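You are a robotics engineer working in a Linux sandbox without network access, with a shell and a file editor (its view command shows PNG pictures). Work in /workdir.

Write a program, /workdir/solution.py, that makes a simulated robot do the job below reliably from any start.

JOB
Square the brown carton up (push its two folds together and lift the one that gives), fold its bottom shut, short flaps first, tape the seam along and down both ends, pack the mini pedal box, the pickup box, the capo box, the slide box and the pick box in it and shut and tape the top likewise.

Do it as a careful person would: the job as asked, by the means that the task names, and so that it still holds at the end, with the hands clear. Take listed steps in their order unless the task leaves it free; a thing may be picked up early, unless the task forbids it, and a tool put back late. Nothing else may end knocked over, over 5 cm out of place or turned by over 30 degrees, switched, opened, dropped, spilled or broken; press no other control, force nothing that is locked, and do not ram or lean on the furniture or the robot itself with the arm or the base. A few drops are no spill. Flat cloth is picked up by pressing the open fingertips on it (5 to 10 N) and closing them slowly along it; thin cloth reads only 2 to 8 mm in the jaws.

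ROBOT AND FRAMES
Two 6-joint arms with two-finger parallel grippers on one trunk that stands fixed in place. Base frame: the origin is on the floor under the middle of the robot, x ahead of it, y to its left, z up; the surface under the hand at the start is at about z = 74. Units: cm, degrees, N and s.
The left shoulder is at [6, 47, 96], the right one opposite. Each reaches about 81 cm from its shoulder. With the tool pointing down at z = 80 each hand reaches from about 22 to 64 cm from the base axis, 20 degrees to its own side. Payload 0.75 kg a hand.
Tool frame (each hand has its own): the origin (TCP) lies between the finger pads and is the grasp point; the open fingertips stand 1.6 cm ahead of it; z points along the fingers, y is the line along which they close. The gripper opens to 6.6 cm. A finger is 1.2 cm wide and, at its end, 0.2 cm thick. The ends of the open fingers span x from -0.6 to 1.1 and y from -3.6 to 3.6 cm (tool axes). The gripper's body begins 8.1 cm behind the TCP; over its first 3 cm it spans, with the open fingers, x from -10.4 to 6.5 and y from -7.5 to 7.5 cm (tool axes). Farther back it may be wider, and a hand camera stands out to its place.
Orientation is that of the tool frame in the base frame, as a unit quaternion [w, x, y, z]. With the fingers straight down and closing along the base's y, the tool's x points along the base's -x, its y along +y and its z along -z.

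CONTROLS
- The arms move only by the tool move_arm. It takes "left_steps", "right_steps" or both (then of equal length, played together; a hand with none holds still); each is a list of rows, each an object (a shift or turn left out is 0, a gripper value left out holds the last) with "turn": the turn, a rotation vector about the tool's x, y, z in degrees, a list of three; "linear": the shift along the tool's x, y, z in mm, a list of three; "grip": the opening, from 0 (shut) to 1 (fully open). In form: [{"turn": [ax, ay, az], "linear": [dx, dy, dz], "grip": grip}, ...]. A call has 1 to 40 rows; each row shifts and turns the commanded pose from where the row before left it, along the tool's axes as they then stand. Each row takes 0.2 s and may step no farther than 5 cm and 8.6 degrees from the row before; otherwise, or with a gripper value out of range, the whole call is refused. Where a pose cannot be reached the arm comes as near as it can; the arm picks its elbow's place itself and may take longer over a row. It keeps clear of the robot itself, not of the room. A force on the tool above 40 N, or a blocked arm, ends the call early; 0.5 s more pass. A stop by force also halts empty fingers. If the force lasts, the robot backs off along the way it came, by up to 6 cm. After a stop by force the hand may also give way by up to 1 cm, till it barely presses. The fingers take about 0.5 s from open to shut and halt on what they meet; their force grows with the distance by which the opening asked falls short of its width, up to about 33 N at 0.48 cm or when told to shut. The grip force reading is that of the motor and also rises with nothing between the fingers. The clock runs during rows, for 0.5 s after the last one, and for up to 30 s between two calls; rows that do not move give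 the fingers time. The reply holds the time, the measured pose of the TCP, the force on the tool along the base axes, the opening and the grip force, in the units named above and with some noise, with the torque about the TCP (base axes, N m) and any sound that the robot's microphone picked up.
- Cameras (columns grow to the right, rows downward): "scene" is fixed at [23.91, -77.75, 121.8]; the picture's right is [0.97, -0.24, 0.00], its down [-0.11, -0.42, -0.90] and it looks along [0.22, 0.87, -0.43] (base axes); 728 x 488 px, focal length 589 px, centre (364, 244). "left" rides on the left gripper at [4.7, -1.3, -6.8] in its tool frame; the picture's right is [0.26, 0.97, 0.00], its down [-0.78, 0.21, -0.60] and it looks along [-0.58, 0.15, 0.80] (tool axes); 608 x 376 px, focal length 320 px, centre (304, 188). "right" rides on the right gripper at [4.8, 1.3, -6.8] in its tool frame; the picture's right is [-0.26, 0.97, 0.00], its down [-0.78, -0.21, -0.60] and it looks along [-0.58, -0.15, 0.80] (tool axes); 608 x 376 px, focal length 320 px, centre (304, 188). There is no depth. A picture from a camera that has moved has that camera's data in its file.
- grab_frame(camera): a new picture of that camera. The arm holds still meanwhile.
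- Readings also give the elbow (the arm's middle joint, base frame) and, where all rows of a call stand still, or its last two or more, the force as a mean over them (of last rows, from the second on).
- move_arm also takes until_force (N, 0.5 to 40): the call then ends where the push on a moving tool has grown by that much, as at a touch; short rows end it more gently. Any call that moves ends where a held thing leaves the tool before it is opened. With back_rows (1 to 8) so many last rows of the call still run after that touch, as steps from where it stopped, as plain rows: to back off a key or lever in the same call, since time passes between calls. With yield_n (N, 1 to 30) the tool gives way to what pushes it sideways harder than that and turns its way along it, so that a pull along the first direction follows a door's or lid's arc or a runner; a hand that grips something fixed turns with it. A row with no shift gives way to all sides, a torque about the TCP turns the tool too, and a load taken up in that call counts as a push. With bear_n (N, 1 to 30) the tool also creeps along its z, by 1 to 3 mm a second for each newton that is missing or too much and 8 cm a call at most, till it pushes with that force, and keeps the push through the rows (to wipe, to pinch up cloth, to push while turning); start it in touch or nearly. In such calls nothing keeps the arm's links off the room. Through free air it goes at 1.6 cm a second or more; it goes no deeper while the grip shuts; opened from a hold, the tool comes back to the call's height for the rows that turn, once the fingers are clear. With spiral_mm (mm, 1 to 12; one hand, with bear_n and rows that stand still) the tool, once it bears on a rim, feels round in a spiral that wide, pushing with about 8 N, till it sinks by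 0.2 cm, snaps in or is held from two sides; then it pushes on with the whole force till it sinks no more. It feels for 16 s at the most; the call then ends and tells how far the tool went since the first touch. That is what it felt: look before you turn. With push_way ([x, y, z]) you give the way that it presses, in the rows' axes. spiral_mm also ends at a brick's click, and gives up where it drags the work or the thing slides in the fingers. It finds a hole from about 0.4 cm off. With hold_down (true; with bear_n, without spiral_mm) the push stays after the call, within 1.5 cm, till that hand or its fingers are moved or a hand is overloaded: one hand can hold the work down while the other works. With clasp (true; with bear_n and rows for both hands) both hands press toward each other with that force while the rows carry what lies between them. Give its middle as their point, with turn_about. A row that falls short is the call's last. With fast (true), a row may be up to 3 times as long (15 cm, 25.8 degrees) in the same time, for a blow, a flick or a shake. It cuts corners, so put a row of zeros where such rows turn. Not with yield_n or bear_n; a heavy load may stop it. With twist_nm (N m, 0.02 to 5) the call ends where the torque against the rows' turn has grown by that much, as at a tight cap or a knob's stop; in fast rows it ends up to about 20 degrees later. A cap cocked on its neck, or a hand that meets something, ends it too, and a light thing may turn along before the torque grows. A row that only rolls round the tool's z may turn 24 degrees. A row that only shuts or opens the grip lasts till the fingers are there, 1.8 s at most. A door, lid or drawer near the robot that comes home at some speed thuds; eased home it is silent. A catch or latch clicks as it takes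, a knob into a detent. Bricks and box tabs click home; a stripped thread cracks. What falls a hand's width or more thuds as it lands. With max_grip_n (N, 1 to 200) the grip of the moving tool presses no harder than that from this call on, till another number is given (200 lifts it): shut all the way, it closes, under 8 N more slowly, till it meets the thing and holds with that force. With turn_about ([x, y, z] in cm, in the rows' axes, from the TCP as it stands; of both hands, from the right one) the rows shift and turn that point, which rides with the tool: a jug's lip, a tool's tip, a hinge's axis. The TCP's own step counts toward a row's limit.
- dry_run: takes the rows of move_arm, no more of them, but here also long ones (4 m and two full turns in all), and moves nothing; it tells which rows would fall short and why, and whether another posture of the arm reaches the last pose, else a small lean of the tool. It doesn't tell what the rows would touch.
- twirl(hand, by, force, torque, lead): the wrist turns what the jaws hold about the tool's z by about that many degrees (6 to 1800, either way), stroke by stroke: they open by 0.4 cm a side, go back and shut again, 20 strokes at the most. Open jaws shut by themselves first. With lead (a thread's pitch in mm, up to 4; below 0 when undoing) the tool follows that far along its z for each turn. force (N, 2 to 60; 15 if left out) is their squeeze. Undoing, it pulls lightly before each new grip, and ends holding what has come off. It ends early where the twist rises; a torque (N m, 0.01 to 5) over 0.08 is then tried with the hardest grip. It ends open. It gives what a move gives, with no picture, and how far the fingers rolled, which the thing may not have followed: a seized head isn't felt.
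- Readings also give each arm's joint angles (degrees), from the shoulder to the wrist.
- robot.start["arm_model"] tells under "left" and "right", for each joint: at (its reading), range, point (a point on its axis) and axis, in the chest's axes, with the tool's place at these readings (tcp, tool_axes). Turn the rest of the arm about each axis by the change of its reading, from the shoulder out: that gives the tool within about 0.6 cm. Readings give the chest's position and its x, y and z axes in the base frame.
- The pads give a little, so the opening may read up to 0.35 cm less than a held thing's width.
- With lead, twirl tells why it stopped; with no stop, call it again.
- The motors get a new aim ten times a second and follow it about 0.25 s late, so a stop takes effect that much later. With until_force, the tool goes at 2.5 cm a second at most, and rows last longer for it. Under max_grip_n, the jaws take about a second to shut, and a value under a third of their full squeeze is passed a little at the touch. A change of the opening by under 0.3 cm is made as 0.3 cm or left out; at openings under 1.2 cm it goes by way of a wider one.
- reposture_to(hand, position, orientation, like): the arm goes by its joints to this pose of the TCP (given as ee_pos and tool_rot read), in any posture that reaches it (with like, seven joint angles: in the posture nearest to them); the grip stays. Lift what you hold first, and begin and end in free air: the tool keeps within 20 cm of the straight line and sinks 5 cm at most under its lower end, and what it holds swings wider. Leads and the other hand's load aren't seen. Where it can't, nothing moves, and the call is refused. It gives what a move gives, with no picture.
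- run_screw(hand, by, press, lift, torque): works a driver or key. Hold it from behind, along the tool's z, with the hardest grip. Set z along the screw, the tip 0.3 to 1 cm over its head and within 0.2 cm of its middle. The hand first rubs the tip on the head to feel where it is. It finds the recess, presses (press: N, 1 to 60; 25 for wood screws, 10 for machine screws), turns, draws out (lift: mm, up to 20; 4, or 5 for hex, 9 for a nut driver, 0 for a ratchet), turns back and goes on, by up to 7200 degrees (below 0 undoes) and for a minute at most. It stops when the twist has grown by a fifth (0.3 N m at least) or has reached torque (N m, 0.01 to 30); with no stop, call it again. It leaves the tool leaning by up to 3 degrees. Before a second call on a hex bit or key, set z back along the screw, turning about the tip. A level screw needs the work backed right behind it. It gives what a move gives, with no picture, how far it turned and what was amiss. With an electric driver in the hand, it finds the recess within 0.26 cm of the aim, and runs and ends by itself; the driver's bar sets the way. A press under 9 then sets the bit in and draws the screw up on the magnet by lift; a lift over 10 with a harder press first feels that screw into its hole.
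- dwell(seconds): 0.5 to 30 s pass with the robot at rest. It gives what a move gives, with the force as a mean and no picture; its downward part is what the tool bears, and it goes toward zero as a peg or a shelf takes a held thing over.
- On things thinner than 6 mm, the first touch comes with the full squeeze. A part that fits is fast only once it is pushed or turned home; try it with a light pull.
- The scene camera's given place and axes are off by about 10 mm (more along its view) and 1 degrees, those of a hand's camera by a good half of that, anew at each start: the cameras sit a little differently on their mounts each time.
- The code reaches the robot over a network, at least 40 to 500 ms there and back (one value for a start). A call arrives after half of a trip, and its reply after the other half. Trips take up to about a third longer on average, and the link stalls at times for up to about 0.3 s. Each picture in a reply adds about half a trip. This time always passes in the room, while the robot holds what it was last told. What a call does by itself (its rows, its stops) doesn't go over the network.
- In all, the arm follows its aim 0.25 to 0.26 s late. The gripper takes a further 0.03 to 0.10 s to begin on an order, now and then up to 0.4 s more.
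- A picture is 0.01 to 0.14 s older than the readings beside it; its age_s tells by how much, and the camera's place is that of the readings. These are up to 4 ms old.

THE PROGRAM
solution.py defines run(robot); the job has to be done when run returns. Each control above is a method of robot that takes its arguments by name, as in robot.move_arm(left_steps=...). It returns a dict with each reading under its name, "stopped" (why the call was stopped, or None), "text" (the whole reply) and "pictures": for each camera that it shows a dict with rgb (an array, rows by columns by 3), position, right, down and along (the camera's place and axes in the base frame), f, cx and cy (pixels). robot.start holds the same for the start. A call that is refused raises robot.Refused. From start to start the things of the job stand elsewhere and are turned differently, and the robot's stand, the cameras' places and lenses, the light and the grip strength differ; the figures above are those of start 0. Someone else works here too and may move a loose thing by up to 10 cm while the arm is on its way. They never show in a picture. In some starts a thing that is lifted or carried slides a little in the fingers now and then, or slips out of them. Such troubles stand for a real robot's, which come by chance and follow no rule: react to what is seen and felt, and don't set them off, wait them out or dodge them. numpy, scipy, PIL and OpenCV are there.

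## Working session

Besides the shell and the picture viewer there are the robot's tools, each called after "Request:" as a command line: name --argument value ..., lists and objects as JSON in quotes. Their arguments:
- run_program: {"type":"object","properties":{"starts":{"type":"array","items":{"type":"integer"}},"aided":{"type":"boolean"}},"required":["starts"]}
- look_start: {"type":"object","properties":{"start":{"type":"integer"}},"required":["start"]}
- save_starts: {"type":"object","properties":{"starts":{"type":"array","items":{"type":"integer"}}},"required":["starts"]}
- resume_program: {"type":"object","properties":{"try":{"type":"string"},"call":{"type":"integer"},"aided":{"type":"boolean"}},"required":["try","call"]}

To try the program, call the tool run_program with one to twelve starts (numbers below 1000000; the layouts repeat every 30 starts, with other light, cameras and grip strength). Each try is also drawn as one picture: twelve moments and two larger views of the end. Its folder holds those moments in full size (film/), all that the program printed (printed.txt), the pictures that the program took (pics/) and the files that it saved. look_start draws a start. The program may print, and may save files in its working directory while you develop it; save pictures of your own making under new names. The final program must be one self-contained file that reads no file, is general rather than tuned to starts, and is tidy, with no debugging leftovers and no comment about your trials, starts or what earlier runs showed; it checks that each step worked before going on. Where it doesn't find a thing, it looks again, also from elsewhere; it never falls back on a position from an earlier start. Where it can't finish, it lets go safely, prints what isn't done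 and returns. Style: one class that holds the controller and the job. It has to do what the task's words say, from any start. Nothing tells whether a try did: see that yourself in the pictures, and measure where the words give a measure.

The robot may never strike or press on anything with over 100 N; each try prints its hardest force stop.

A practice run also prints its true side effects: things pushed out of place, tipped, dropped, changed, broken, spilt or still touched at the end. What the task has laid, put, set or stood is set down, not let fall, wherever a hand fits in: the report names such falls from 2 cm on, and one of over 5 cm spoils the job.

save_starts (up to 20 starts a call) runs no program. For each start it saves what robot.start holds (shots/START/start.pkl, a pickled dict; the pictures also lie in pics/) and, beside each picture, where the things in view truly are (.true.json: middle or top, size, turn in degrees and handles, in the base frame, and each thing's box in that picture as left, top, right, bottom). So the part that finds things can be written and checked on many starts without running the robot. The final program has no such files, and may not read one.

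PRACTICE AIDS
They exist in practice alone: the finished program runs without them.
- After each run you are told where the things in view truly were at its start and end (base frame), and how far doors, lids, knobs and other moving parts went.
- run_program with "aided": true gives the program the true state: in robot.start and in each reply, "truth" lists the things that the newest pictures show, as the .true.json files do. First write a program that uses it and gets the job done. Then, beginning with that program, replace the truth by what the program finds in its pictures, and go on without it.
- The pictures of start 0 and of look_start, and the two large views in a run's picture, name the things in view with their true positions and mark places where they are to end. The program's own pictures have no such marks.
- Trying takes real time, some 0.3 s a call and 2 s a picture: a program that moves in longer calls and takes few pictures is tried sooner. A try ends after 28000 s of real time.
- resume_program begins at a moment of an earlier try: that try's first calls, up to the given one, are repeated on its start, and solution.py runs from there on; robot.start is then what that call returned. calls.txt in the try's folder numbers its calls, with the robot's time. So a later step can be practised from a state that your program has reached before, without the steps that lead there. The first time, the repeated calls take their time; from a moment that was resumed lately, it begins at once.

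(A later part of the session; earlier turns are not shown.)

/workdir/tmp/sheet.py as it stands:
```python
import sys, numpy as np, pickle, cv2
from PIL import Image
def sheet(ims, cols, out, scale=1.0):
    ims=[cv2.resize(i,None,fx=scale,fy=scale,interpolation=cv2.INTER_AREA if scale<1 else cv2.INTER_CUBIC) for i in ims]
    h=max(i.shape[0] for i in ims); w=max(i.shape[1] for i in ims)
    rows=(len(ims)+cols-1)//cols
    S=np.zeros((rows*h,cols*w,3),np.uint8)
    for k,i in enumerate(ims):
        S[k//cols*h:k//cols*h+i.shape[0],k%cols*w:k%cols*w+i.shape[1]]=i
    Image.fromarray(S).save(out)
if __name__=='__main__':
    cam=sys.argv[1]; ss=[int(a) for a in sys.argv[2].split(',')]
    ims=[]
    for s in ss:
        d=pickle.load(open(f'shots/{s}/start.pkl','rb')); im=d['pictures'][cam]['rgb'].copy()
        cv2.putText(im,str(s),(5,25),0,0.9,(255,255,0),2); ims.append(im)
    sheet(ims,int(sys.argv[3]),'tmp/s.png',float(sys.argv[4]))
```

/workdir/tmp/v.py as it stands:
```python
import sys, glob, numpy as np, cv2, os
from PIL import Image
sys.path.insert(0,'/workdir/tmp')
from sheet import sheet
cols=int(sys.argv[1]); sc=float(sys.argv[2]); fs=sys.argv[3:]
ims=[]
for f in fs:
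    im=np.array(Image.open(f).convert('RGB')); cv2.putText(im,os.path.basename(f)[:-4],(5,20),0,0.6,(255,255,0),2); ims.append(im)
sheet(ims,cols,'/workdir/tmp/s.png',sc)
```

View /workdir/tmp/s.png

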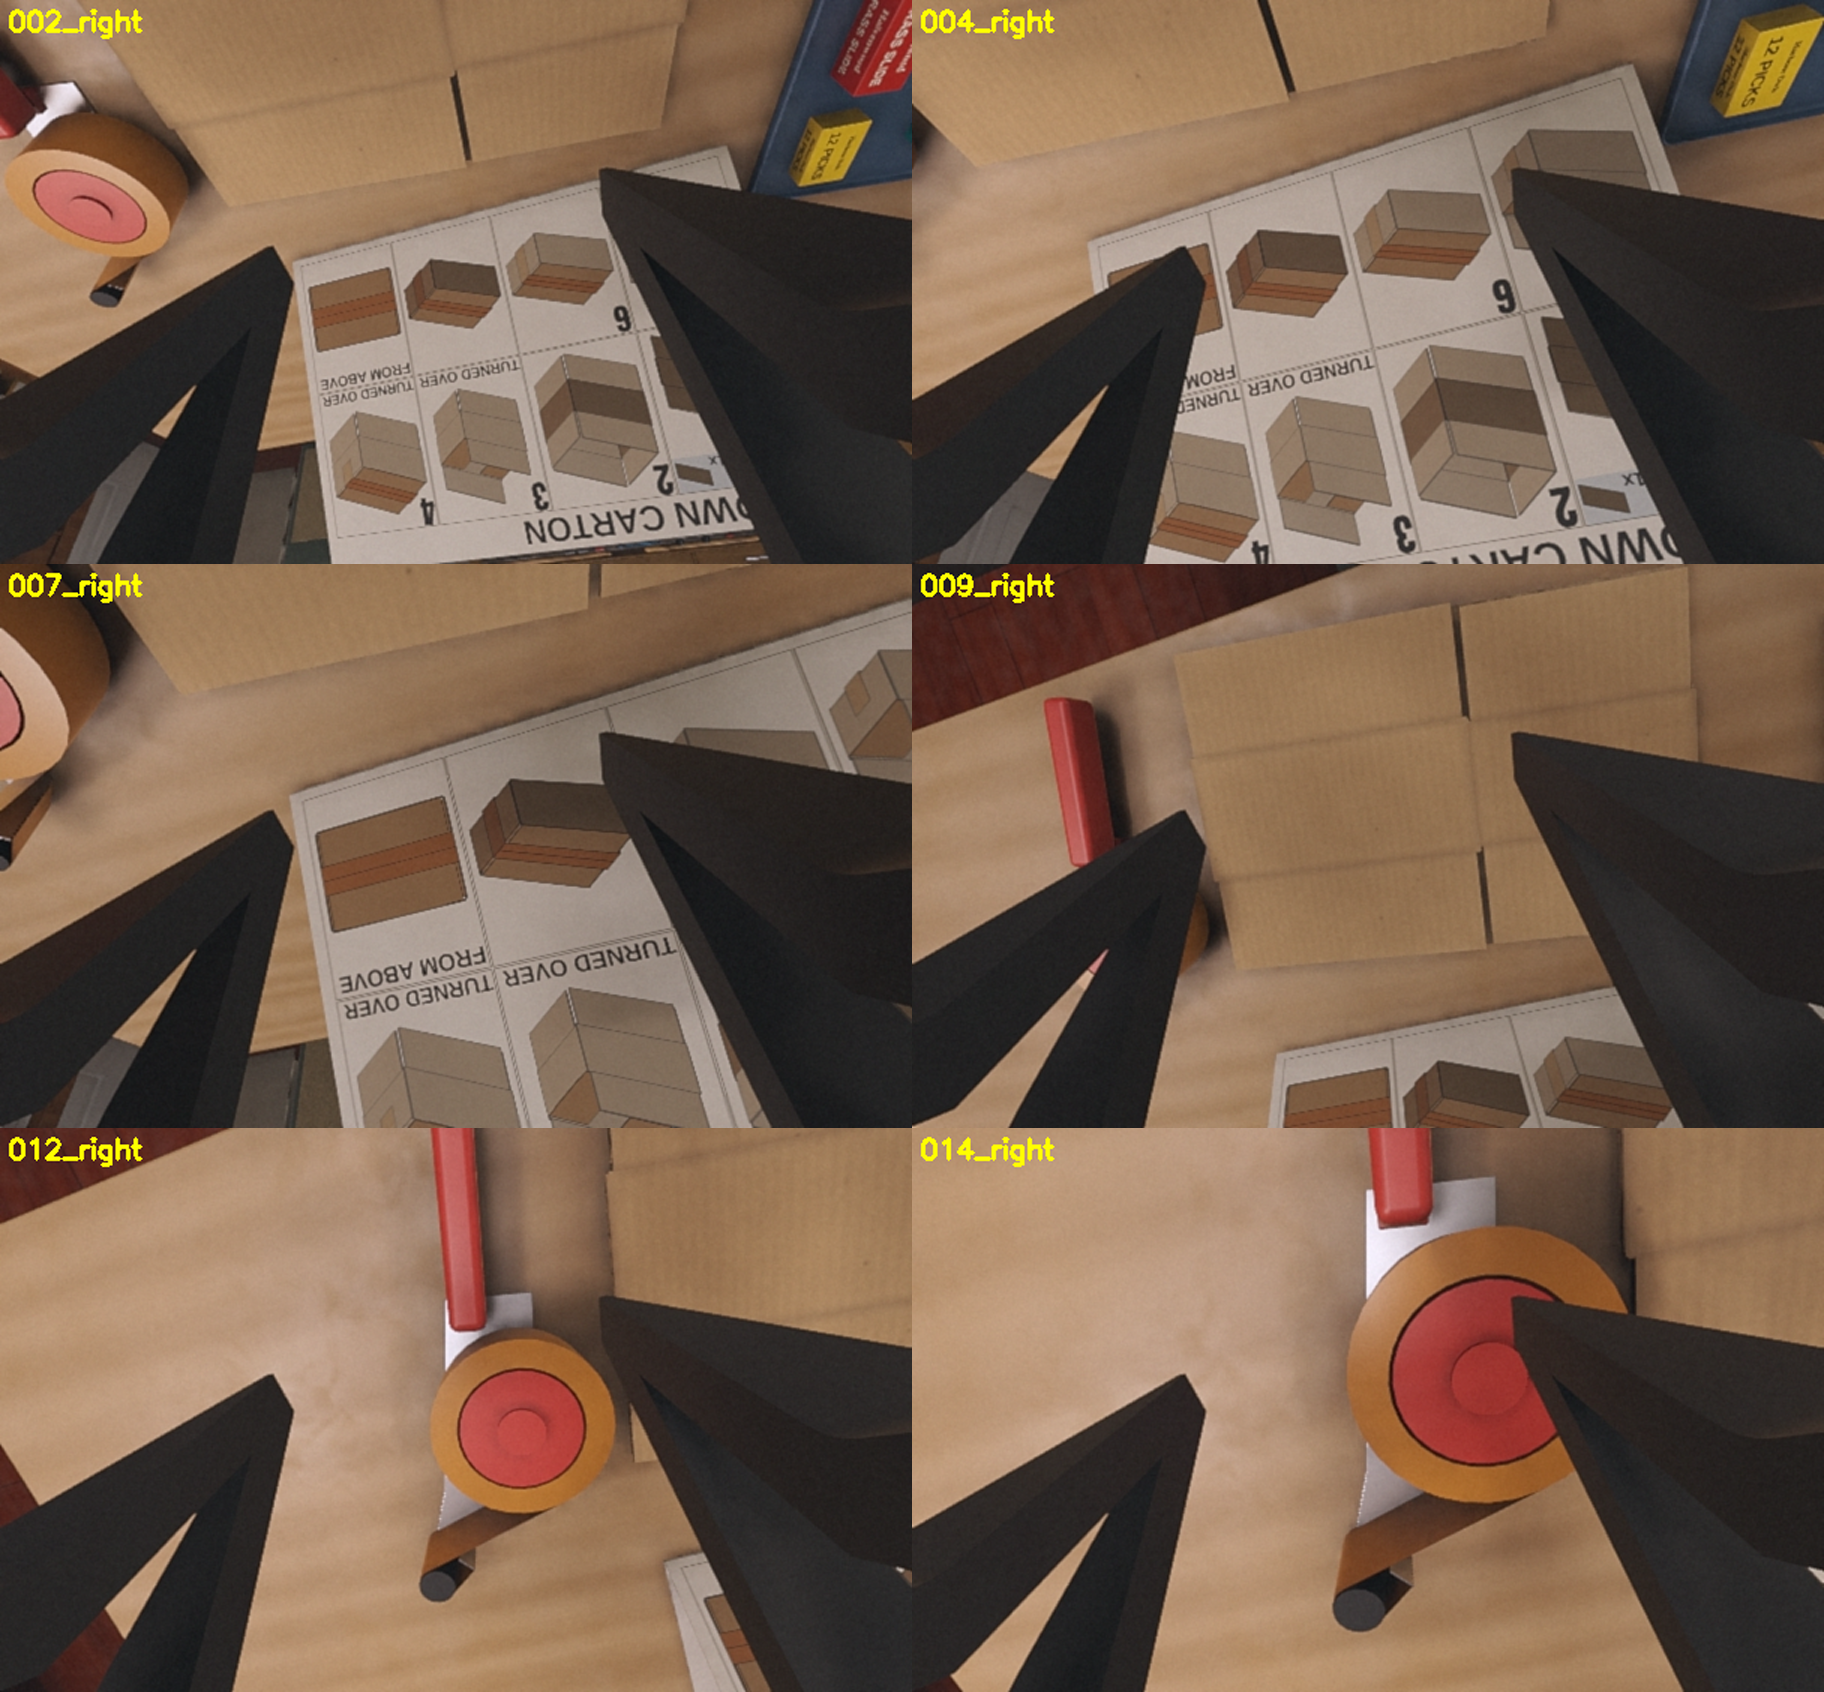

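```bash
cd /workdir; mkdir -p dev; cat > dev/kin.py <<'E'
import numpy as np
from scipy.spatial.transform import Rotation as Rot
# nominal arm: derive from arm_model
def nominal(am, chest=(0,0,96)):
    at=np.radians(am['at']); P=np.array(am['point'],float); A=np.array(am['axis'],float)
    tcp=np.array(am['tcp'],float); R=np.array(am['tool_axes'],float).T
    for j in range(6,-1,-1):
        if j==2: continue
        r=Rot.from_rotvec(-at[j]*A[j]/np.linalg.norm(A[j]))
        for k in range(j+1,7):
            P[k]=P[j]+r.apply(P[k]-P[j]); A[k]=r.apply(A[k])
        tcp=P[j]+r.apply(tcp-P[j]); R=r.as_matrix()@R
    return P,A,tcp,R
if __name__=='__main__':
    import pickle
    np.set_printoptions(precision=3,suppress=True)
    for s in (0,1,16):
        d=pickle.load(open(f'shots/{s}/start.pkl','rb'))
        for h in('left','right'):
            P,A,t,R=nominal(d['arm_model'][h]); print(s,h,P.tolist().__repr__()[:0],np.round(P,2).tolist(),np.round(A,3).tolist(),t,np.round(R,3).tolist())
E
python3 dev/kin.py; python3 -c "import mujoco" ; pip list 2>/dev/null | head -30; which gcc g++ cc
```

```text
0 left  [[6.0, 47.0, -4.81], [6.0, 47.0, 0.0], [6.0, 47.0, 0.0], [11.95, 47.0, 30.0], [11.95, 47.0, 50.01], [11.95, 47.0, 60.0], [11.95, 47.0, 70.48]] [[0.0, 0.0, -1.0], [-0.0, 1.0, 0.0], [0.0, 0.0, 0.0], [-0.0, 1.0, 0.0], [0.0, 0.0, -1.0], [-0.0, 1.0, -0.0], [-0.0, -0.0, -1.0]] [11.94  46.999 79.972] [[1.0, 0.001, -0.001], [-0.001, 1.0, 0.0], [0.001, -0.0, 1.0]]
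0 right  [[6.0, -47.0, -4.8], [6.0, -47.0, 0.0], [6.0, -47.0, 0.0], [11.95, -47.0, 30.0], [11.95, -47.01, 50.0], [11.95, -47.0, 60.0], [11.96, -47.0, 70.47]] [[0.0, 0.0, 1.0], [0.0, 1.0, 0.0], [0.0, 0.0, 0.0], [0.0, 1.0, -0.0], [0.0, 0.0, 1.0], [-0.0, 1.0, 0.0], [0.0, -0.0, 1.0]] [ 11.944 -46.996  79.976] [[1.0, -0.001, -0.001], [0.001, 1.0, -0.0], [0.001, 0.0, 1.0]]
1 left  [[6.0, 47.0, -4.8], [6.0, 47.0, 0.0], [6.0, 47.0, 0.0], [11.95, 47.0, 30.0], [11.95, 47.01, 50.0], [11.96, 47.01, 60.0], [11.96, 47.0, 70.48]] [[0.0, 0.0, -1.0], [0.0, 1.0, 0.0], [0.0, 0.0, 0.0], [0.0, 1.0, 0.0], [0.0, -0.0, -1.0], [-0.0, 1.0, -0.0], [0.0, -0.0, -1.0]] [11.95  46.999 79.975] [[1.0, 0.001, -0.001], [-0.001, 1.0, 0.0], [0.001, 0.0, 1.0]]
1 right  [[6.0, -47.0, -4.81], [6.0, -47.0, -0.0], [6.0, -47.0, -0.0], [11.96, -47.0, 30.0], [11.95, -47.0, 50.0], [11.96, -47.0, 60.0], [11.96, -47.0, 70.47]] [[0.0, 0.0, 1.0], [0.0, 1.0, 0.0], [0.0, 0.0, 0.0], [0.0, 1.0, -0.0], [-0.0, -0.0, 1.0], [0.0, 1.0, 0.0], [0.0, 0.0, 1.0]] [ 11.946 -47.003  79.968] [[1.0, -0.001, -0.001], [0.001, 1.0, 0.0], [0.001, -0.0, 1.0]]
16 left  [[6.0, 47.0, -4.8], [6.0, 47.0, 0.0], [6.0, 47.0, 0.0], [11.96, 47.0, 30.0], [11.95, 47.0, 49.99], [11.96, 47.0, 60.0], [11.96, 47.01, 70.46]] [[0.0, 0.0, -1.0], [-0.0, 1.0, 0.0], [0.0, 0.0, 0.0], [-0.0, 1.0, -0.0], [-0.0, -0.0, -1.0], [0.0, 1.0, -0.0], [0.0, -0.0, -1.0]] [11.952 47.007 79.97 ] [[1.0, 0.001, -0.001], [-0.001, 1.0, 0.0], [0.001, -0.0, 1.0]]
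16 right  [[6.0, -47.0, -4.81], [6.0, -47.0, -0.0], [6.0, -47.0, -0.0], [11.95, -47.0, 30.0], [11.94, -47.0, 50.0], [11.94, -47.0, 60.0], [11.94, -47.0, 70.47]] [[0.0, 0.0, 1.0], [0.0, 1.0, 0.0], [0.0, 0.0, 0.0], [0.0, 1.0, 0.0], [-0.0, 0.0, 1.0], [0.0, 1.0, 0.0], [0.0, -0.0, 1.0]] [ 11.935 -47.004  79.974] [[1.0, -0.001, -0.001], [0.001, 1.0, -0.0], [0.001, 0.0, 1.0]]which: no gcc in (/usr/local/sbin:/usr/local/bin:/usr/sbin:/usr/bin:/sbin:/bin)
which: no g++ in (/usr/local/sbin:/usr/local/bin:/usr/sbin:/usr/bin:/sbin:/bin)
which: no cc in (/usr/local/sbin:/usr/local/bin:/usr/sbin:/usr/bin:/sbin:/bin)
```

```bash
cd /workdir; cat > dev/base.py <<'E'
import numpy as np, json, pickle, time, os
import cv2
from scipy.spatial.transform import Rotation as Rot
np.set_printoptions(precision=2, suppress=True, linewidth=200)
HANDS = ('left', 'right')
SIDE = {'left': -1.0, 'right': 1.0}
SHOULDER = {'left': np.array([6., 47., 96.]), 'right': np.array([6., -47., 96.])}
LIM = np.radians([[-175, 175], [-104, 70], [2, 178], [-175, 175], [-105, 126], [-175, 175]])
def V(*a): return np.array(a, float)
def unit(v): v = np.asarray(v, float); return v / np.linalg.norm(v)
def Rz(a): c, s = np.cos(a), np.sin(a); return np.array([[c, -s, 0], [s, c, 0], [0, 0, 1.]])
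def Ry(a): c, s = np.cos(a), np.sin(a); return np.array([[c, 0, s], [0, 1., 0], [-s, 0, c]])
def Rx(a): c, s = np.cos(a), np.sin(a); return np.array([[1., 0, 0], [0, c, -s], [0, s, c]])
def expm(v): return Rot.from_rotvec(v).as_matrix()
def logm(R): return Rot.from_matrix(R).as_rotvec()
def Rq(q): return Rot.from_quat([q[1], q[2], q[3], q[0]]).as_matrix()
def frame(z, y):
    z = unit(z); y = np.array(y, float); y = unit(y - z * (y @ z))
    return np.c_[np.cross(y, z), y, z]
def framex(z, x):
    z = unit(z); x = np.array(x, float); x = unit(x - z * (x @ z))
    return np.c_[x, np.cross(z, x), z]
def fk(h, a):
    R1 = Rz(a[0]); R3 = R1 @ Ry(a[1] + a[2])
    w = SHOULDER[h] + R1 @ Ry(a[1]) @ V(5.95, 0, 30) + R3[:, 2] * 30
    R = R3 @ Rz(a[3]) @ Ry(a[4]) @ Rz(a[5])
    return w + R[:, 2] * 19.97, R
def ik(h, p, R, near=None):
    w = p - R[:, 2] * 19.97 - SHOULDER[h]
    a0 = np.arctan2(w[1], w[0]); r = np.hypot(w[0], w[1]); d = np.hypot(r, w[2])
    L1 = np.hypot(5.95, 30); off = np.arctan2(5.95, 30)
    c = (d * d - L1 * L1 - 900) / (60 * L1)
    if abs(c) > 1: return None
    e = np.arccos(c)
    a1 = np.arctan2(r, w[2]) - np.arctan2(30 * np.sin(e), L1 + 30 * np.cos(e)) - off
    a2 = e + off
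    M = (Rz(a0) @ Ry(a1 + a2)).T @ R
    sols = []
    for s in (1, -1):
        sols.append(V(a0, a1, a2, np.arctan2(s * M[1, 2], s * M[0, 2]), s * np.arccos(np.clip(M[2, 2], -1, 1)), np.arctan2(s * M[2, 1], -s * M[2, 0])))
    if near is None: return sols[0]
    for s in sols: s[[3, 5]] += np.round((near[[3, 5]] - s[[3, 5]]) / (2 * np.pi)) * 2 * np.pi
    return min(sols, key=lambda s: np.abs(s - near).sum())
def jac(h, a):
    R1 = Rz(a[0]); R2 = R1 @ Ry(a[1]); R3 = R1 @ Ry(a[1] + a[2]); R4 = R3 @ Rz(a[3]); R5 = R4 @ Ry(a[4])
    S = SHOULDER[h]; E = S + R2 @ V(5.95, 0, 30); W = E + R3[:, 2] * 30; T = W + R5[:, 2] * 19.97
    ax = [V(0, 0, 1), R1[:, 1], R1[:, 1], R3[:, 2], R4[:, 1], R5[:, 2]]; pt = [S, S, E, W, W, W]
    return np.array([np.r_[np.cross(x, T - p), x] for x, p in zip(ax, pt)]).T
def angles(h, r):
    q = np.radians(np.array(r[h + '_joint angles'])[[0, 1, 3, 4, 5, 6]]); s = SIDE[h]
    return q * V(s, 1, 1, s, 1, s)
def pose(h, r): return np.array(r[h + '_ee_pos'], float), Rq(r[h + '_tool_rot'])

class Dev:
    def __init__(s, robot, cmd=None):
        s.robot = robot; s.r = robot.start; s.log = []
        s.cmd = cmd or {h: pose(h, s.r) for h in HANDS}
        s.truth = {}
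        s.note(s.r)
    def note(s, o):
        for t in o.get('truth', []): s.truth[t['name'].replace('brown carton ', '')] = t
    def save(s):
        pickle.dump(s.log, open('log.pkl', 'wb'))
    def rows(s, h, way, n):
        p0, R0 = s.cmd[h]; rows = []
        for (p, R), k in zip(way, n):
            rv = logm(R0.T @ R); Rc = R0
            for i in range(k):
                rows.append({'linear': [float(x) for x in Rc.T @ (p - p0) / k * 10], 'turn': [float(x) for x in np.degrees(rv / k)]})
                Rc = Rc @ expm(rv / k)
            p0, R0 = p, R
        return rows
    def go(s, left=None, right=None, step=3., ang=7., lgrip=None, rgrip=None, hold=0, quiet=False, **kw):
        ways = {h: (w if isinstance(w, list) else [w]) for h, w in (('left', left), ('right', right)) if w is not None}
        grips = {'left': lgrip, 'right': rgrip}
        m = max([len(w) for w in ways.values()] + [1])
        for h in HANDS:
            if grips[h] is not None and h not in ways: ways[h] = [s.cmd[h]] * m
        ways = {h: [(np.array(p, float), R) for p, R in w] for h, w in ways.items()}
        n = np.ones(m, int)
        for h, w in ways.items():
            p0, R0 = s.cmd[h]
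            for i, (p, R) in enumerate(w):
                n[i] = max(n[i], np.ceil(np.linalg.norm(p - p0) / step - 1e-6), np.ceil(np.degrees(np.linalg.norm(logm(R0.T @ R))) / ang - 1e-6)); p0, R0 = p, R
        rows = {h: s.rows(h, w, n) + [{} for _ in range(hold)] for h, w in ways.items()}
        for h in rows:
            if grips[h] is not None: rows[h][0]['grip'] = float(grips[h])
        N = sum(n) + hold
        for i in range(0, N, 40):
            o = s.robot.move_arm(**{h + '_steps': r[i:i + 40] for h, r in rows.items()}, **kw)
            if o['stopped']: break
        for h, w in ways.items(): s.cmd[h] = w[-1]
        s.r = o; s.note(o)
        if o['stopped']:
            print('STOPPED', o['stopped'])
            for h in ways: s.cmd[h] = pose(h, o)
        s.log.append({'kind': 'move', 'cmd': dict(s.cmd), 'r': {k: v for k, v in o.items() if k != 'pictures'}})
        if not quiet:
            for h in ways:
                p, R = pose(h, o); pc, Rc = ways[h][-1]
                print(f"{o['time_s']:.1f} {h[0]} cmd", pc, 'err', p - pc, 'rot', np.degrees(logm(R @ Rc.T)).round(1), 'F', o[h + '_wrist_force'], 'w', o[h + '_grip_width'], 'q', np.degrees(angles(h, o)).round(0).astype(int))
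        known = ('time_s', 'left', 'right', 'chest')
        ex = [l for l in o['text'].split('\n') if not l.startswith(known)]
        if ex: print('   ', ex)
        return o
    def pic(s, cam):
        o = s.robot.grab_frame(camera=cam); s.note(o)
        s.log.append({'kind': 'pic', 'cam': cam, 'pic': o['pictures'][cam], 'cmd': dict(s.cmd), 'truth': o.get('truth'), 'r': {k: v for k, v in s.r.items() if k != 'pictures'}})
        return o['pictures'][cam]
CAM = {'left': (V(4.7, -1.3, -6.8), np.c_[V(.26, .97, 0), V(-.78, .21, -.6), V(-.58, .15, .8)]),
       'right': (V(4.8, 1.3, -6.8), np.c_[V(-.26, .97, 0), V(-.78, -.21, -.6), V(-.58, -.15, .8)])}
def look_pose(h, eye, at, right):
    z = unit(np.array(at, float) - eye); Rc = framex(z, right)
    u, _, vt = np.linalg.svd(CAM[h][1]); R = Rc @ (u @ vt).T
    return np.array(eye, float) - R @ CAM[h][0], R
E
cat > dev/e1.py <<'E'
def run(robot):
    d = Dev(robot)
    print(os.getcwd(), os.path.exists('/workdir/dev/base.py'))
    rng = np.random.default_rng(0)
    t0=time.time()
    home = dict(d.cmd)
    d.go(left=(V(30,35,102), home['left'][1]))
    for h in ('right','left'):
        sg = SIDE[h]; k = 0
        while k < 22:
            eye = V(rng.uniform(25, 50), -sg*rng.uniform(-3, 30), rng.uniform(98, 118))
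            at = V(rng.uniform(45, 62), rng.uniform(-15, 15), 76)
            az = rng.uniform(-.2, 1.3)*sg
            p, R = look_pose(h, eye, at, Rz(az) @ V(0, 1, 0))
            a = ik(h, p, R, angles(h, d.r))
            if a is None or (a < LIM[:, 0] + .15).any() or (a > LIM[:, 1] - .15).any() or a[4] < .4 or a[2] < .5 or p[2] < 88 or p[0] > 50 or abs(a[3])>1.6: continue
            k += 1
            d.go(**{h: (p, R)}, hold=2); d.pic(h)
        d.go(**{h: (V(28, -sg*35, 104), home[h][1])})
    print(time.time()-t0)
    d.save()
E
cat > mk.sh <<'E'
#!/bin/bash
cd /workdir; cat "$@" > solution.py; python3 -m py_compile solution.py
E
chmod +x mk.sh; ./mk.sh dev/base.py dev/e1.py
```

```text
(no output)
```

Request:
run_program --starts '[0]'

```text
start 0: the program ran to its end; ended at 121 s after 91 calls; force stops 0; side effects: none; picture: runs/005_start0/film.png
truly, at the start (base frame, cm): brown carton middle [43.8, -6.6, 74.2], turned -98.0 degrees; mini pedal box middle [48.1, 26.8, 76.6], turned -7.0 degrees; brown carton inside top [39.4, -6.0, 82.3], turned -98.0 degrees; pickup box middle [62.0, 25.0, 76.0], turned -7.0 degrees; capo box middle [44.0, 18.0, 75.6], turned -9.0 degrees; slide box middle [54.7, 16.7, 76.0], turned -9.0 degrees; pick box middle [64.4, 15.5, 75.4], turned -6.0 degrees; brown carton front bottom flap middle [34.8, -5.3, 74.2], turned to 0.0 degrees (shut 90.0, open 0.0); brown carton left bottom flap middle [35.6, -2.4, 74.8], turned to 0.0 degrees (shut 90.0, open 0.0); brown carton back bottom flap middle [32.5, -21.2, 75.1], turned to 0.0 degrees (shut 90.0, open 0.0); brown carton left wall middle [44.2, -3.7, 74.8], turned to 2.0 degrees (shut 90.0, open 0.0); brown carton back wall middle [41.5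, -22.5, 75.1], turned to 178.0 degrees (shut 90.0, open 0.0); brown carton right bottom flap middle [32.4, -24.2, 74.5], turned to -0.0 degrees (shut 90.0, open 0.0); brown carton right wall middle [41.1, -25.5, 74.5], turned to 2.0 degrees (shut 90.0, open 0.0); brown carton left top flap middle [52.9, -4.9, 74.8], turned to 0.0 degrees (shut 90.0, open 0.0); brown carton front top flap middle [52.9, -8.0, 74.2], turned to 0.0 degrees (shut 90.0, open 0.0)
truly, at the end (base frame, cm): brown carton middle [43.8, -6.6, 74.2], turned -98.0 degrees; mini pedal box middle [48.1, 26.8, 76.6], turned -7.0 degrees; brown carton inside top [39.4, -6.0, 82.3], turned -98.0 degrees; pickup box middle [62.0, 25.0, 76.0], turned -7.0 degrees; capo box middle [44.0, 18.0, 75.6], turned -9.0 degrees; slide box middle [54.7, 16.7, 76.0], turned -9.0 degrees; pick box middle [64.4, 15.5, 75.4], turned -6.0 degrees; brown carton right bottom flap middle [32.4, -24.2, 74.5], turned to -0.0 degrees (shut 90.0, open 0.0); brown carton back bottom flap middle [32.5, -21.2, 75.1], turned to 0.0 degrees (shut 90.0, open 0.0); red tape gun middle [43.3, -41.7, 76.9], turned -13.0 degrees; brown carton right wall middle [41.1, -25.5, 74.5], turned to 2.0 degrees (shut 90.0, open 0.0); brown carton back wall middle [41.5, -22.5, 75.1], turned to 178.0 degrees (shut 90.0, open 0.0); brown carton back top flap middle [50.6, -23.8, 75.1], turned to 0.0 degrees (shut 90.0, open 0.0); blue order tray middle [54.7, 21.3, 74.6], turned -97.0 degrees; brown carton front bottom flap middle [34.8, -5.3, 74.2], turned to 0.0 degrees (shut 90.0, open 0.0); brown carton left bottom flap middle [35.6, -2.4, 74.8], turned to 0.0 degrees (shut 90.0, open 0.0)
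truly, parts that move: brown carton front bottom flap turns from 90 (shut) to 0 (open) degrees: 0 at the start, 0 to 0 on the way, 0 at the end; brown carton left bottom flap turns from 90 (shut) to 0 (open) degrees: 0 at the start, 0 to 0 on the way, 0 at the end; brown carton back bottom flap turns from 90 (shut) to 0 (open) degrees: 0 at the start, 0 to 0 on the way, 0 at the end; brown carton left wall turns from 90 (shut) to 0 (open) degrees: 2 at the start, 2 to 2 on the way, 2 at the end; brown carton back wall turns from 90 (shut) to 0 (open) degrees: 178 at the start, 178 to 178 on the way, 178 at the end; brown carton right bottom flap turns from 90 (shut) to 0 (open) degrees: -0 at the start, -0 to -0 on the way, -0 at the end; brown carton right wall turns from 90 (shut) to 0 (open) degrees: 2 at the start, 2 to 2 on the way, 2 at the end; brown carton left top flap turns from 90 (shut) to 0 (open) degrees: 0 at the start, 0 to 0 on the way, 0 at the end
rr [ 0.18 -0.02 -0.6 ] rot [0.2 0.9 0. ] F [9.7, -5.3, 1.2] w 6.59 q [-32  -1 100 -17  76  -6]
76.8 l cmd [46.7   9.39 96.95] err [0.05 0.11 0.15] rot [-0.   0.   0.4] F [-12.8, 11.4, -3.2] w 6.59 q [-37  37  53 -15  83  40]
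78.9 l cmd [ 43.5   13.4  103.48] err [-0.    0.02  0.07] rot [ 0.  -0.3 -0. ] F [-17.9, 10.3, -8.2] w 6.59 q [-34  44  30 -21 117  24]
81.2 l cmd [ 36.94  25.37 109.65] err [ 0.23 -0.27 -0.78] rot [0.3 1.2 0. ] F [12.2, -7.6, 6.6] w 6.59 q [-31   8  75  -7 102  36]
83.9 l cmd [ 33.67   5.37 106.11] err [-0.15  0.09  0.12] rot [ 0.2 -0.2 -0.2] F [-5.6, 8.8, -3.7] w 6.59 q [-56  23  57   0  91 -27]
86.8 l cmd [ 46.12  10.67 101.37] err [ 0.06 -0.02  0.14] rot [-0.  -0.4  0.2] F [-8.8, 2.8, -0.8] w 6.59 q [-25  46  44 -55 101 -12]
89.7 l cmd [ 34.73  16.64 105.5 ] err [ 0.27 -0.04 -0.81] rot [0.7 1.1 0.2] F [10.0, -7.8, 3.0] w 6.59 q [-38   4  91 -17  75  15]
92.4 l cmd [41.28 11.9  91.16] err [0.1  0.18 0.25] rot [-0.1 -0.3  0.1] F [-14.9, 13.8, -2.7] w 6.59 q [-43  42  56  -4  96 -29]
95.3 l cmd [47.9  20.7  98.36] err [-0.04 -0.02 -1.23] rot [0.8 1.1 0.5] F [-5.1, 3.0, -5.8] w 6.59 q [-31  40  47  -4 106  35]
98.0 l cmd [ 33.93  16.16 110.18] err [ 0.27 -0.28 -1.25] rot [ 1.2  1.1 -0.1] F [-0.4, 1.3, -6.2] w 6.59 q [-53  23  54  13 116  -6]
100.7 l cmd [44.87 16.66 94.63] err [ 0.03 -0.04  0.39] rot [-0.  -0.4  0. ] F [2.7, -3.2, 3.6] w 6.59 q [-33  23  81 -14  68  38]
103.0 l cmd [ 34.31  18.89 104.43] err [ 0.13 -0.18 -1.23] rot [ 0.9  1.1 -0. ] F [2.3, -2.5, -5.2] w 6.59 q [-49  18  73   9 104   7]
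106.0 l cmd [ 40.77  19.16 102.03] err [0.02 0.12 0.19] rot [ 0.1 -0.3  0.2] F [3.0, -1.0, 4.2] w 6.59 q [-23  17  82 -36  86  20]
108.3 l cmd [ 44.38  20.58 104.54] err [-0.06  0.15  0.19] rot [-0.3  0.   0.6] F [-16.4, 9.4, -8.9] w 6.59 q [-29  29  52 -14 108  29]
110.6 l cmd [ 33.84  13.75 107.71] err [ 0.34 -0.01 -0.92] rot [ 1.   0.7 -0. ] F [11.1, -8.9, 4.1] w 6.59 q [-39   7  83 -24  81  -6]
112.9 l cmd [39.55 18.72 96.06] err [-0.12  0.13  0.16] rot [ 0.2 -0.4  0.1] F [-11.4, 3.4, -0.8] w 6.59 q [-25  21  87 -34  82  22]
115.4 l cmd [ 30.47  18.16 108.37] err [ 0.18  0.04 -1.01] rot [0.8 0.8 0.3] F [2.9, -1.6, -3.4] w 6.59 q [-40  -2  92 -18  83   3]
117.9 l cmd [ 37.66  13.6  101.43] err [-0.06  0.2   0.13] rot [-0.1 -0.5  0.4] F [-10.3, 12.1, -5.5] w 6.59 q [-49  24  66   5  95   9]
120.7 l cmd [ 28.  35. 104.] err [ 0.21 -0.27 -0.28] rot [-0.   0.2 -0.2] F [7.5, -4.1, 3.9] w 6.59 q [-29 -19 114   0  86 -29]
105.96731448173523
```

```bash
cd /workdir; ls runs/; ls runs/*_start0 | head -30
```

```text
003_start20
004_start0
005_start0
runs/004_start0:
calls.txt
film
film.png
pics
printed.txt
solution.py

runs/005_start0:
calls.txt
film
film.png
log.pkl
pics
printed.txt
solution.py
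```

```bash
cd /workdir; head -3 runs/005_start0/printed.txt; cat > tmp/a1.py <<'E'
import sys; sys.path.insert(0,'/workdir/dev')
from base import *
L=pickle.load(open('runs/005_start0/log.pkl','rb'))
prev={}
for e in L:
    if e['kind']!='pic': continue
    h=e['cam']; a=angles(h,e['r']); ac=ik(h,*e['cmd'][h],a)
    p,R=pose(h,e['r']); am=ik(h,p,R,a)
    F=np.r_[e['r'][h+'_wrist_force'],np.array(e['r'][h+'_ft_torque'])*100]
    tau=jac(h,a).T@F/100
    pic=e['pic']; Rc=np.c_[pic['right'],pic['down'],pic['along']]
    print(h[0],'dq',np.degrees(ac-prev.get(h,ac)).round(0),'err',np.degrees(a-ac),'fk',np.degrees(am-a).round(1),'tau',tau)
    prev[h]=ac
print(R.T@(pic['position']-p),R.T@Rc, pic['f'])
E
python3 tmp/a1.py; python3 tmp/v.py 4 0.75 $(ls runs/005_start0/pics/*_right.png | sed -n 2,9p) $(ls runs/005_start0/pics/*_left.png | sed -n 2,9p)
```

```text
/workdir/runs/005_start0 True
1.6 l cmd [ 30.  35. 102.] err [ 0.17 -0.19 -0.14] rot [0.1 0.6 0. ] F [7.7, -4.3, 4.7] w 6.59 q [-27 -15 114   0  82 -27]
4.1 r cmd [ 43.63 -15.88 103.22] err [-0.24 -0.13  0.35] rot [ 0.2 -0.1 -0.3] F [-12.6, -5.4, -5.0] w 6.59 q [25 20 77 40 81 -7]
r dq [0. 0. 0. 0. 0. 0.] err [-0.08 -0.86  0.8   0.14 -0.09  0.15] fk [ 0.   0.  -0.1 -0.  -0.   0. ] tau [ 1.69  1.12  3.95 -0.86  2.47  0.02]
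r dq [ 28.   7.   2. -39. -13.  -1.] err [-0.07 -0.81  0.05 -0.12  0.07 -0.03] fk [-0.  -0.1  0.   0.  -0.  -0. ] tau [ 0.1  -0.88  0.38  0.13  0.87 -0.  ]
r dq [-11.  20. -38.   8.  23.  13.] err [ 0.05 -0.27 -0.32  0.    0.32 -0.19] fk [ 0.  -0.2  0.3 -0.  -0.3  0. ] tau [ 0.86  3.51  6.06 -0.2   4.78 -0.02]
r dq [-15. -31.  24.  15.  16. -19.] err [-0.14  1.17  0.14  0.1  -0.39 -0.06] fk [-0.  -0.   0.   0.  -0.1  0. ] tau [-1.03 -0.22 -3.75  0.21 -3.33  0.06]
r dq [  4. -21.  36.  14. -25.   8.] err [-0.55  0.6   0.18  0.17  0.22 -0.64] fk [-0.   0.   0.1  0.  -0.1 -0.1] tau [-1.53  0.68 -2.93  0.28 -2.13  0.01]
r dq [ 11.  -1.  10. -34. -19. -34.] err [-0.21  0.71 -0.11  0.23  0.34  0.03] fk [ 0.   0.  -0.   0.1 -0.   0.1] tau [-0.22  0.12 -3.38  0.14 -2.02  0.1 ]
r dq [ -5.   8. -14.  -2.   8.  -8.] err [-0.06 -1.03  0.72  0.49 -0.21 -0.16] fk [-0.   0.  -0.   0.1 -0.1 -0. ] tau [0.22 1.18 4.31 0.14 2.22 0.06]
r dq [ 10.  16. -28. -16.  27.  37.] err [-0.32 -0.88  0.52  0.29 -0.24 -0.35] fk [ 0.  -0.1  0.1  0.  -0.1  0. ] tau [-1.2   1.46  4.21  0.13  2.43 -0.02]
r dq [-16. -26.  25.  32. -11.   2.] err [-0.28  0.72 -0.05  0.18  0.22 -0.06] fk [ 0.1 -0.1  0.1  0.1 -0.1  0.1] tau [-0.68  0.09 -3.74  0.24 -2.5   0.04]
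r dq [ -0.  29. -16. -11. -11. -47.] err [-0.23 -0.89  0.83  0.58  0.04 -0.05] fk [-0.  -0.   0.   0.1 -0.   0.1] tau [ 0.03  1.38  4.59 -0.14  3.14  0.07]
r dq [  6. -24.  26.  31.  -3.  57.] err [-0.32  0.88 -0.29 -0.17  0.48 -0.22] fk [ 0.1 -0.   0.1 -0.  -0.2  0.1] tau [-1.47  0.29 -3.34  0.38 -2.18 -0.04]
r dq [  1.  49. -68. -20.  27. -32.] err [-0.33 -0.64  0.4   0.23  0.08  0.08] fk [-0.  -0.   0.1  0.  -0.1 -0. ] tau [ 1.41  2.73  5.32 -0.07  4.71  0.05]
r dq [  1. -42.  75. -20. -55.   4.] err [-0.2   1.09 -0.25  0.48  0.38 -0.32] fk [ 0.   0.  -0.  -0.1 -0.   0.2] tau [ 0.31 -0.   -3.84  0.12 -2.17  0.02]
r dq [ 30.  23. -33. -23.  39.  58.] err [ 0.05 -0.82  0.47 -0.14 -0.16 -0.1 ] fk [-0.   0.  -0.  -0.  -0.1  0.1] tau [-1.51  0.64  3.81  0.38  2.48 -0.03]
r dq [-33. -18.  -0.  23.  11. -73.] err [-0.07  0.61  0.79  0.28 -0.52  0.37] fk [-0.  -0.   0.1  0.1 -0.1 -0.1] tau [ 0.    2.53  2.32 -0.    0.09  0.03]
r dq [ -5.  23. -33.  15.   3.  -2.] err [-0.01 -1.03  1.17  0.09 -0.56 -0.38] fk [ 0.   0.  -0.1  0.1  0.   0. ] tau [ 1.04  2.69  5.37 -0.23  4.   -0.01]
r dq [  4. -25.  42.  -8. -14.  26.] err [-0.29  0.89  0.43  0.54 -0.28 -0.52] fk [-0.  -0.1  0.1  0.  -0.2  0. ] tau [-0.87 -0.17 -4.17 -0.13 -2.73 -0.01]
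r dq [ 25.  19. -10. -23.  -4.  58.] err [-0.02 -0.84  0.7  -0.08 -0.37  0.04] fk [ 0.  -0.   0.  -0.  -0.1  0.1] tau [-1.04  0.97  4.22  0.35  2.62 -0.05]
r dq [  5. -14.  18. -11. -11. -30.] err [-0.05  1.23 -0.21 -0.13  0.2   0.53] fk [ 0.1 -0.   0.2 -0.1 -0.2  0.1] tau [ 1.23  0.39 -3.73 -0.31 -2.6   0.07]
r dq [-29. -20.  -1.  42.  14. -39.] err [ 0.04  0.47  0.89 -0.01 -0.45  0.25] fk [ 0.  -0.   0.   0.  -0.   0.1] tau [ 0.29  2.05  1.6  -0.08 -0.31  0.02]
r dq [-11.  25.  -3.  12. -19.  -5.] err [ 0.18 -0.98  1.03  0.05 -0.03  0.19] fk [-0.  -0.   0.   0.1 -0.1 -0.1] tau [ 0.97  0.9   3.88 -0.39  2.6  -0.03]
r dq [  0.  15. -46.  15.  48.  30.] err [-0.29 -0.87  0.88  0.21 -0.39 -0.59] fk [-0.  -0.1  0.2 -0.1 -0.1 -0. ] tau [ 1.73  1.14  3.85 -0.69  3.48  0.02]
l dq [0. 0. 0. 0. 0. 0.] err [ 0.04 -0.47  0.26  0.53  0.18  0.05] fk [ 0.  -0.1  0.1 -0.  -0.  -0.1] tau [-1.33  1.29  4.26  0.65  2.84  0.02]
l dq [  4.  -2.  14.  40. -16.  63.] err [-0.04  1.71 -0.5  -0.25  0.41  0.12] fk [-0.  0.  0. -0. -0. -0.] tau [-0.75 -0.23 -3.76 -0.08 -2.56 -0.06]
l dq [-15.   0.   1.  11.   2. -40.] err [ 0.06  0.76  0.55 -0.05 -0.25  0.13] fk [-0.   0.   0.1  0.1  0.  -0.2] tau [ 0.22  2.13  2.41 -0.47  0.62  0.03]
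l dq [ 22.  -0. -31. -47.  40.  16.] err [-0.01 -0.53  0.61  0.13 -0.5   0.15] fk [-0.1 -0.1  0.   0.1 -0.1 -0.1] tau [-1.64  1.44  4.06  0.31  2.86  0.  ]
l dq [ -3. -24.  49.   9. -35. -22.] err [ 0.32  1.1  -0.1  -0.36  0.07  0.41] fk [-0.  -0.1  0.1 -0.  -0.1 -0.1] tau [ 0.82  0.25 -3.   -0.12 -2.19 -0.  ]
l dq [ -5.  39. -47.   1.   7.  46.] err [ 0.16 -0.12 -0.06  0.12  0.25 -0.28] fk [-0.  -0.1  0.1 -0.1 -0.2  0. ] tau [-0.11  1.49  4.24  0.43  3.36 -0.01]
l dq [  3.   7. -24.  -6.  34. -16.] err [-0.04 -0.31  0.39  0.25 -0.3   0.13] fk [-0. -0. -0.  0.  0.  0.] tau [-2.06  2.23  3.79 -0.07  3.4   0.01]
l dq [  3. -38.  46.  15. -15.  12.] err [-0.    1.33 -0.17 -0.3   0.09 -0.08] fk [ 0.  -0.   0.  -0.  -0.1  0. ] tau [ 0.25 -0.33 -3.83 -0.23 -2.42  0.02]
l dq [-25.  17. -18.   7. -11. -64.] err [-0.15 -0.18 -0.1   0.3   0.48  0.08] fk [-0.1 -0.1  0.3  0.  -0.3 -0.1] tau [ 0.12  1.03  3.01  0.1   2.42 -0.01]
l dq [ 31.  22. -13. -55.  11.  15.] err [-0.04 -0.13 -0.16  0.16 -0.14 -0.1 ] fk [ 0.  -0.   0.1 -0.  -0.1  0.1] tau [-1.82 -0.3   1.02  0.08  1.4   0.01]
l dq [-14. -44.  47.  38. -27.  27.] err [ 0.27  1.25 -0.21 -0.15  0.25  0.03] fk [ 0.  0. -0. -0. -0.  0.] tau [ 0.68  0.08 -3.44 -0.28 -2.35  0.01]
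l dq [ -4.  40. -36.  13.  21. -44.] err [ 0.2  -0.47  0.35  0.08 -0.15  0.25] fk [-0.  -0.  -0.   0.   0.  -0.1] tau [-0.3   1.92  5.02  0.03  3.48  0.01]
l dq [12. -3. -9.  1. 10. 64.] err [-0.    1.12  0.45 -0.04 -0.37 -0.5 ] fk [-0.  -0.   0.2  0.1 -0.  -0. ] tau [-0.02  2.48  2.22  0.12  0.57 -0.06]
l dq [-23. -18.   7.  17.  10. -41.] err [ 0.16  1.57  0.26 -0.21 -0.25  0.27] fk [-0.  -0.  -0.   0.   0.  -0.1] tau [ 0.15  2.13  1.39 -0.21 -0.34  0.04]
l dq [ 21.   1.  28. -27. -48.  44.] err [-0.12 -0.22 -0.35  0.26  0.32 -0.26] fk [ 0.  -0.1  0.1 -0.1 -0.1  0.1] tau [-0.49 -1.51 -1.91 -0.33 -0.56  0.01]
l dq [-17.  -6.  -9.  24.  36. -31.] err [ 0.05  1.44  0.47 -0.24 -0.46  0.05] fk [ 0.   0.1 -0.2 -0.   0.1 -0. ] tau [-0.16  2.01  0.33 -0.21 -1.24  0.06]
l dq [ 26.   0.  10. -46. -19.  14.] err [ 0.03 -0.32 -0.    0.21  0.04 -0.2 ] fk [ 0.1 -0.   0.1 -0.  -0.1  0. ] tau [ 0.3  -1.34 -1.59 -0.36 -0.24 -0.02]
l dq [ -6.  13. -31.  23.  23.   9.] err [ 0.18 -0.6   0.56 -0.18 -0.21 -0.21] fk [ 0.1  0.1 -0.1 -0.1  0.  -0.1] tau [-0.62  2.16  4.78  0.24  3.14 -0.01]
l dq [-10. -24.  32. -11. -28. -35.] err [ 0.16  1.26 -0.19  0.28  0.27  0.09] fk [-0.   0.   0.1  0.  -0.1  0.1] tau [ 1.07  0.06 -3.67 -0.22 -2.63  0.  ]
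l dq [ 14.  15.   4. -11.   2.  27.] err [-0.   -0.67  0.56  0.28 -0.24  0.  ] fk [-0.   0.  -0.   0.  -0.1 -0.1] tau [-1.9   0.02  2.94  0.3   1.93  0.  ]
l dq [-15. -24.   4.  17.   1. -19.] err [ 0.17  0.87  0.71  0.08 -0.38  0.05] fk [-0.  -0.   0.1  0.  -0.1 -0.1] tau [ 0.4   1.69  0.54  0.28 -0.51  0.02]
l dq [ -8.  27. -26.  23.  12.   7.] err [-0.03 -0.65  0.8   0.34 -0.48 -0.44] fk [ 0.  -0.1  0.1 -0.  -0.  -0. ] tau [ 0.43  1.34  4.37 -0.16  2.78 -0.04]
[ 4.75 -1.27 -6.81] [[ 0.26 -0.78 -0.58]
 [ 0.97  0.21  0.15]
 [ 0.   -0.6   0.8 ]] 320.1
```

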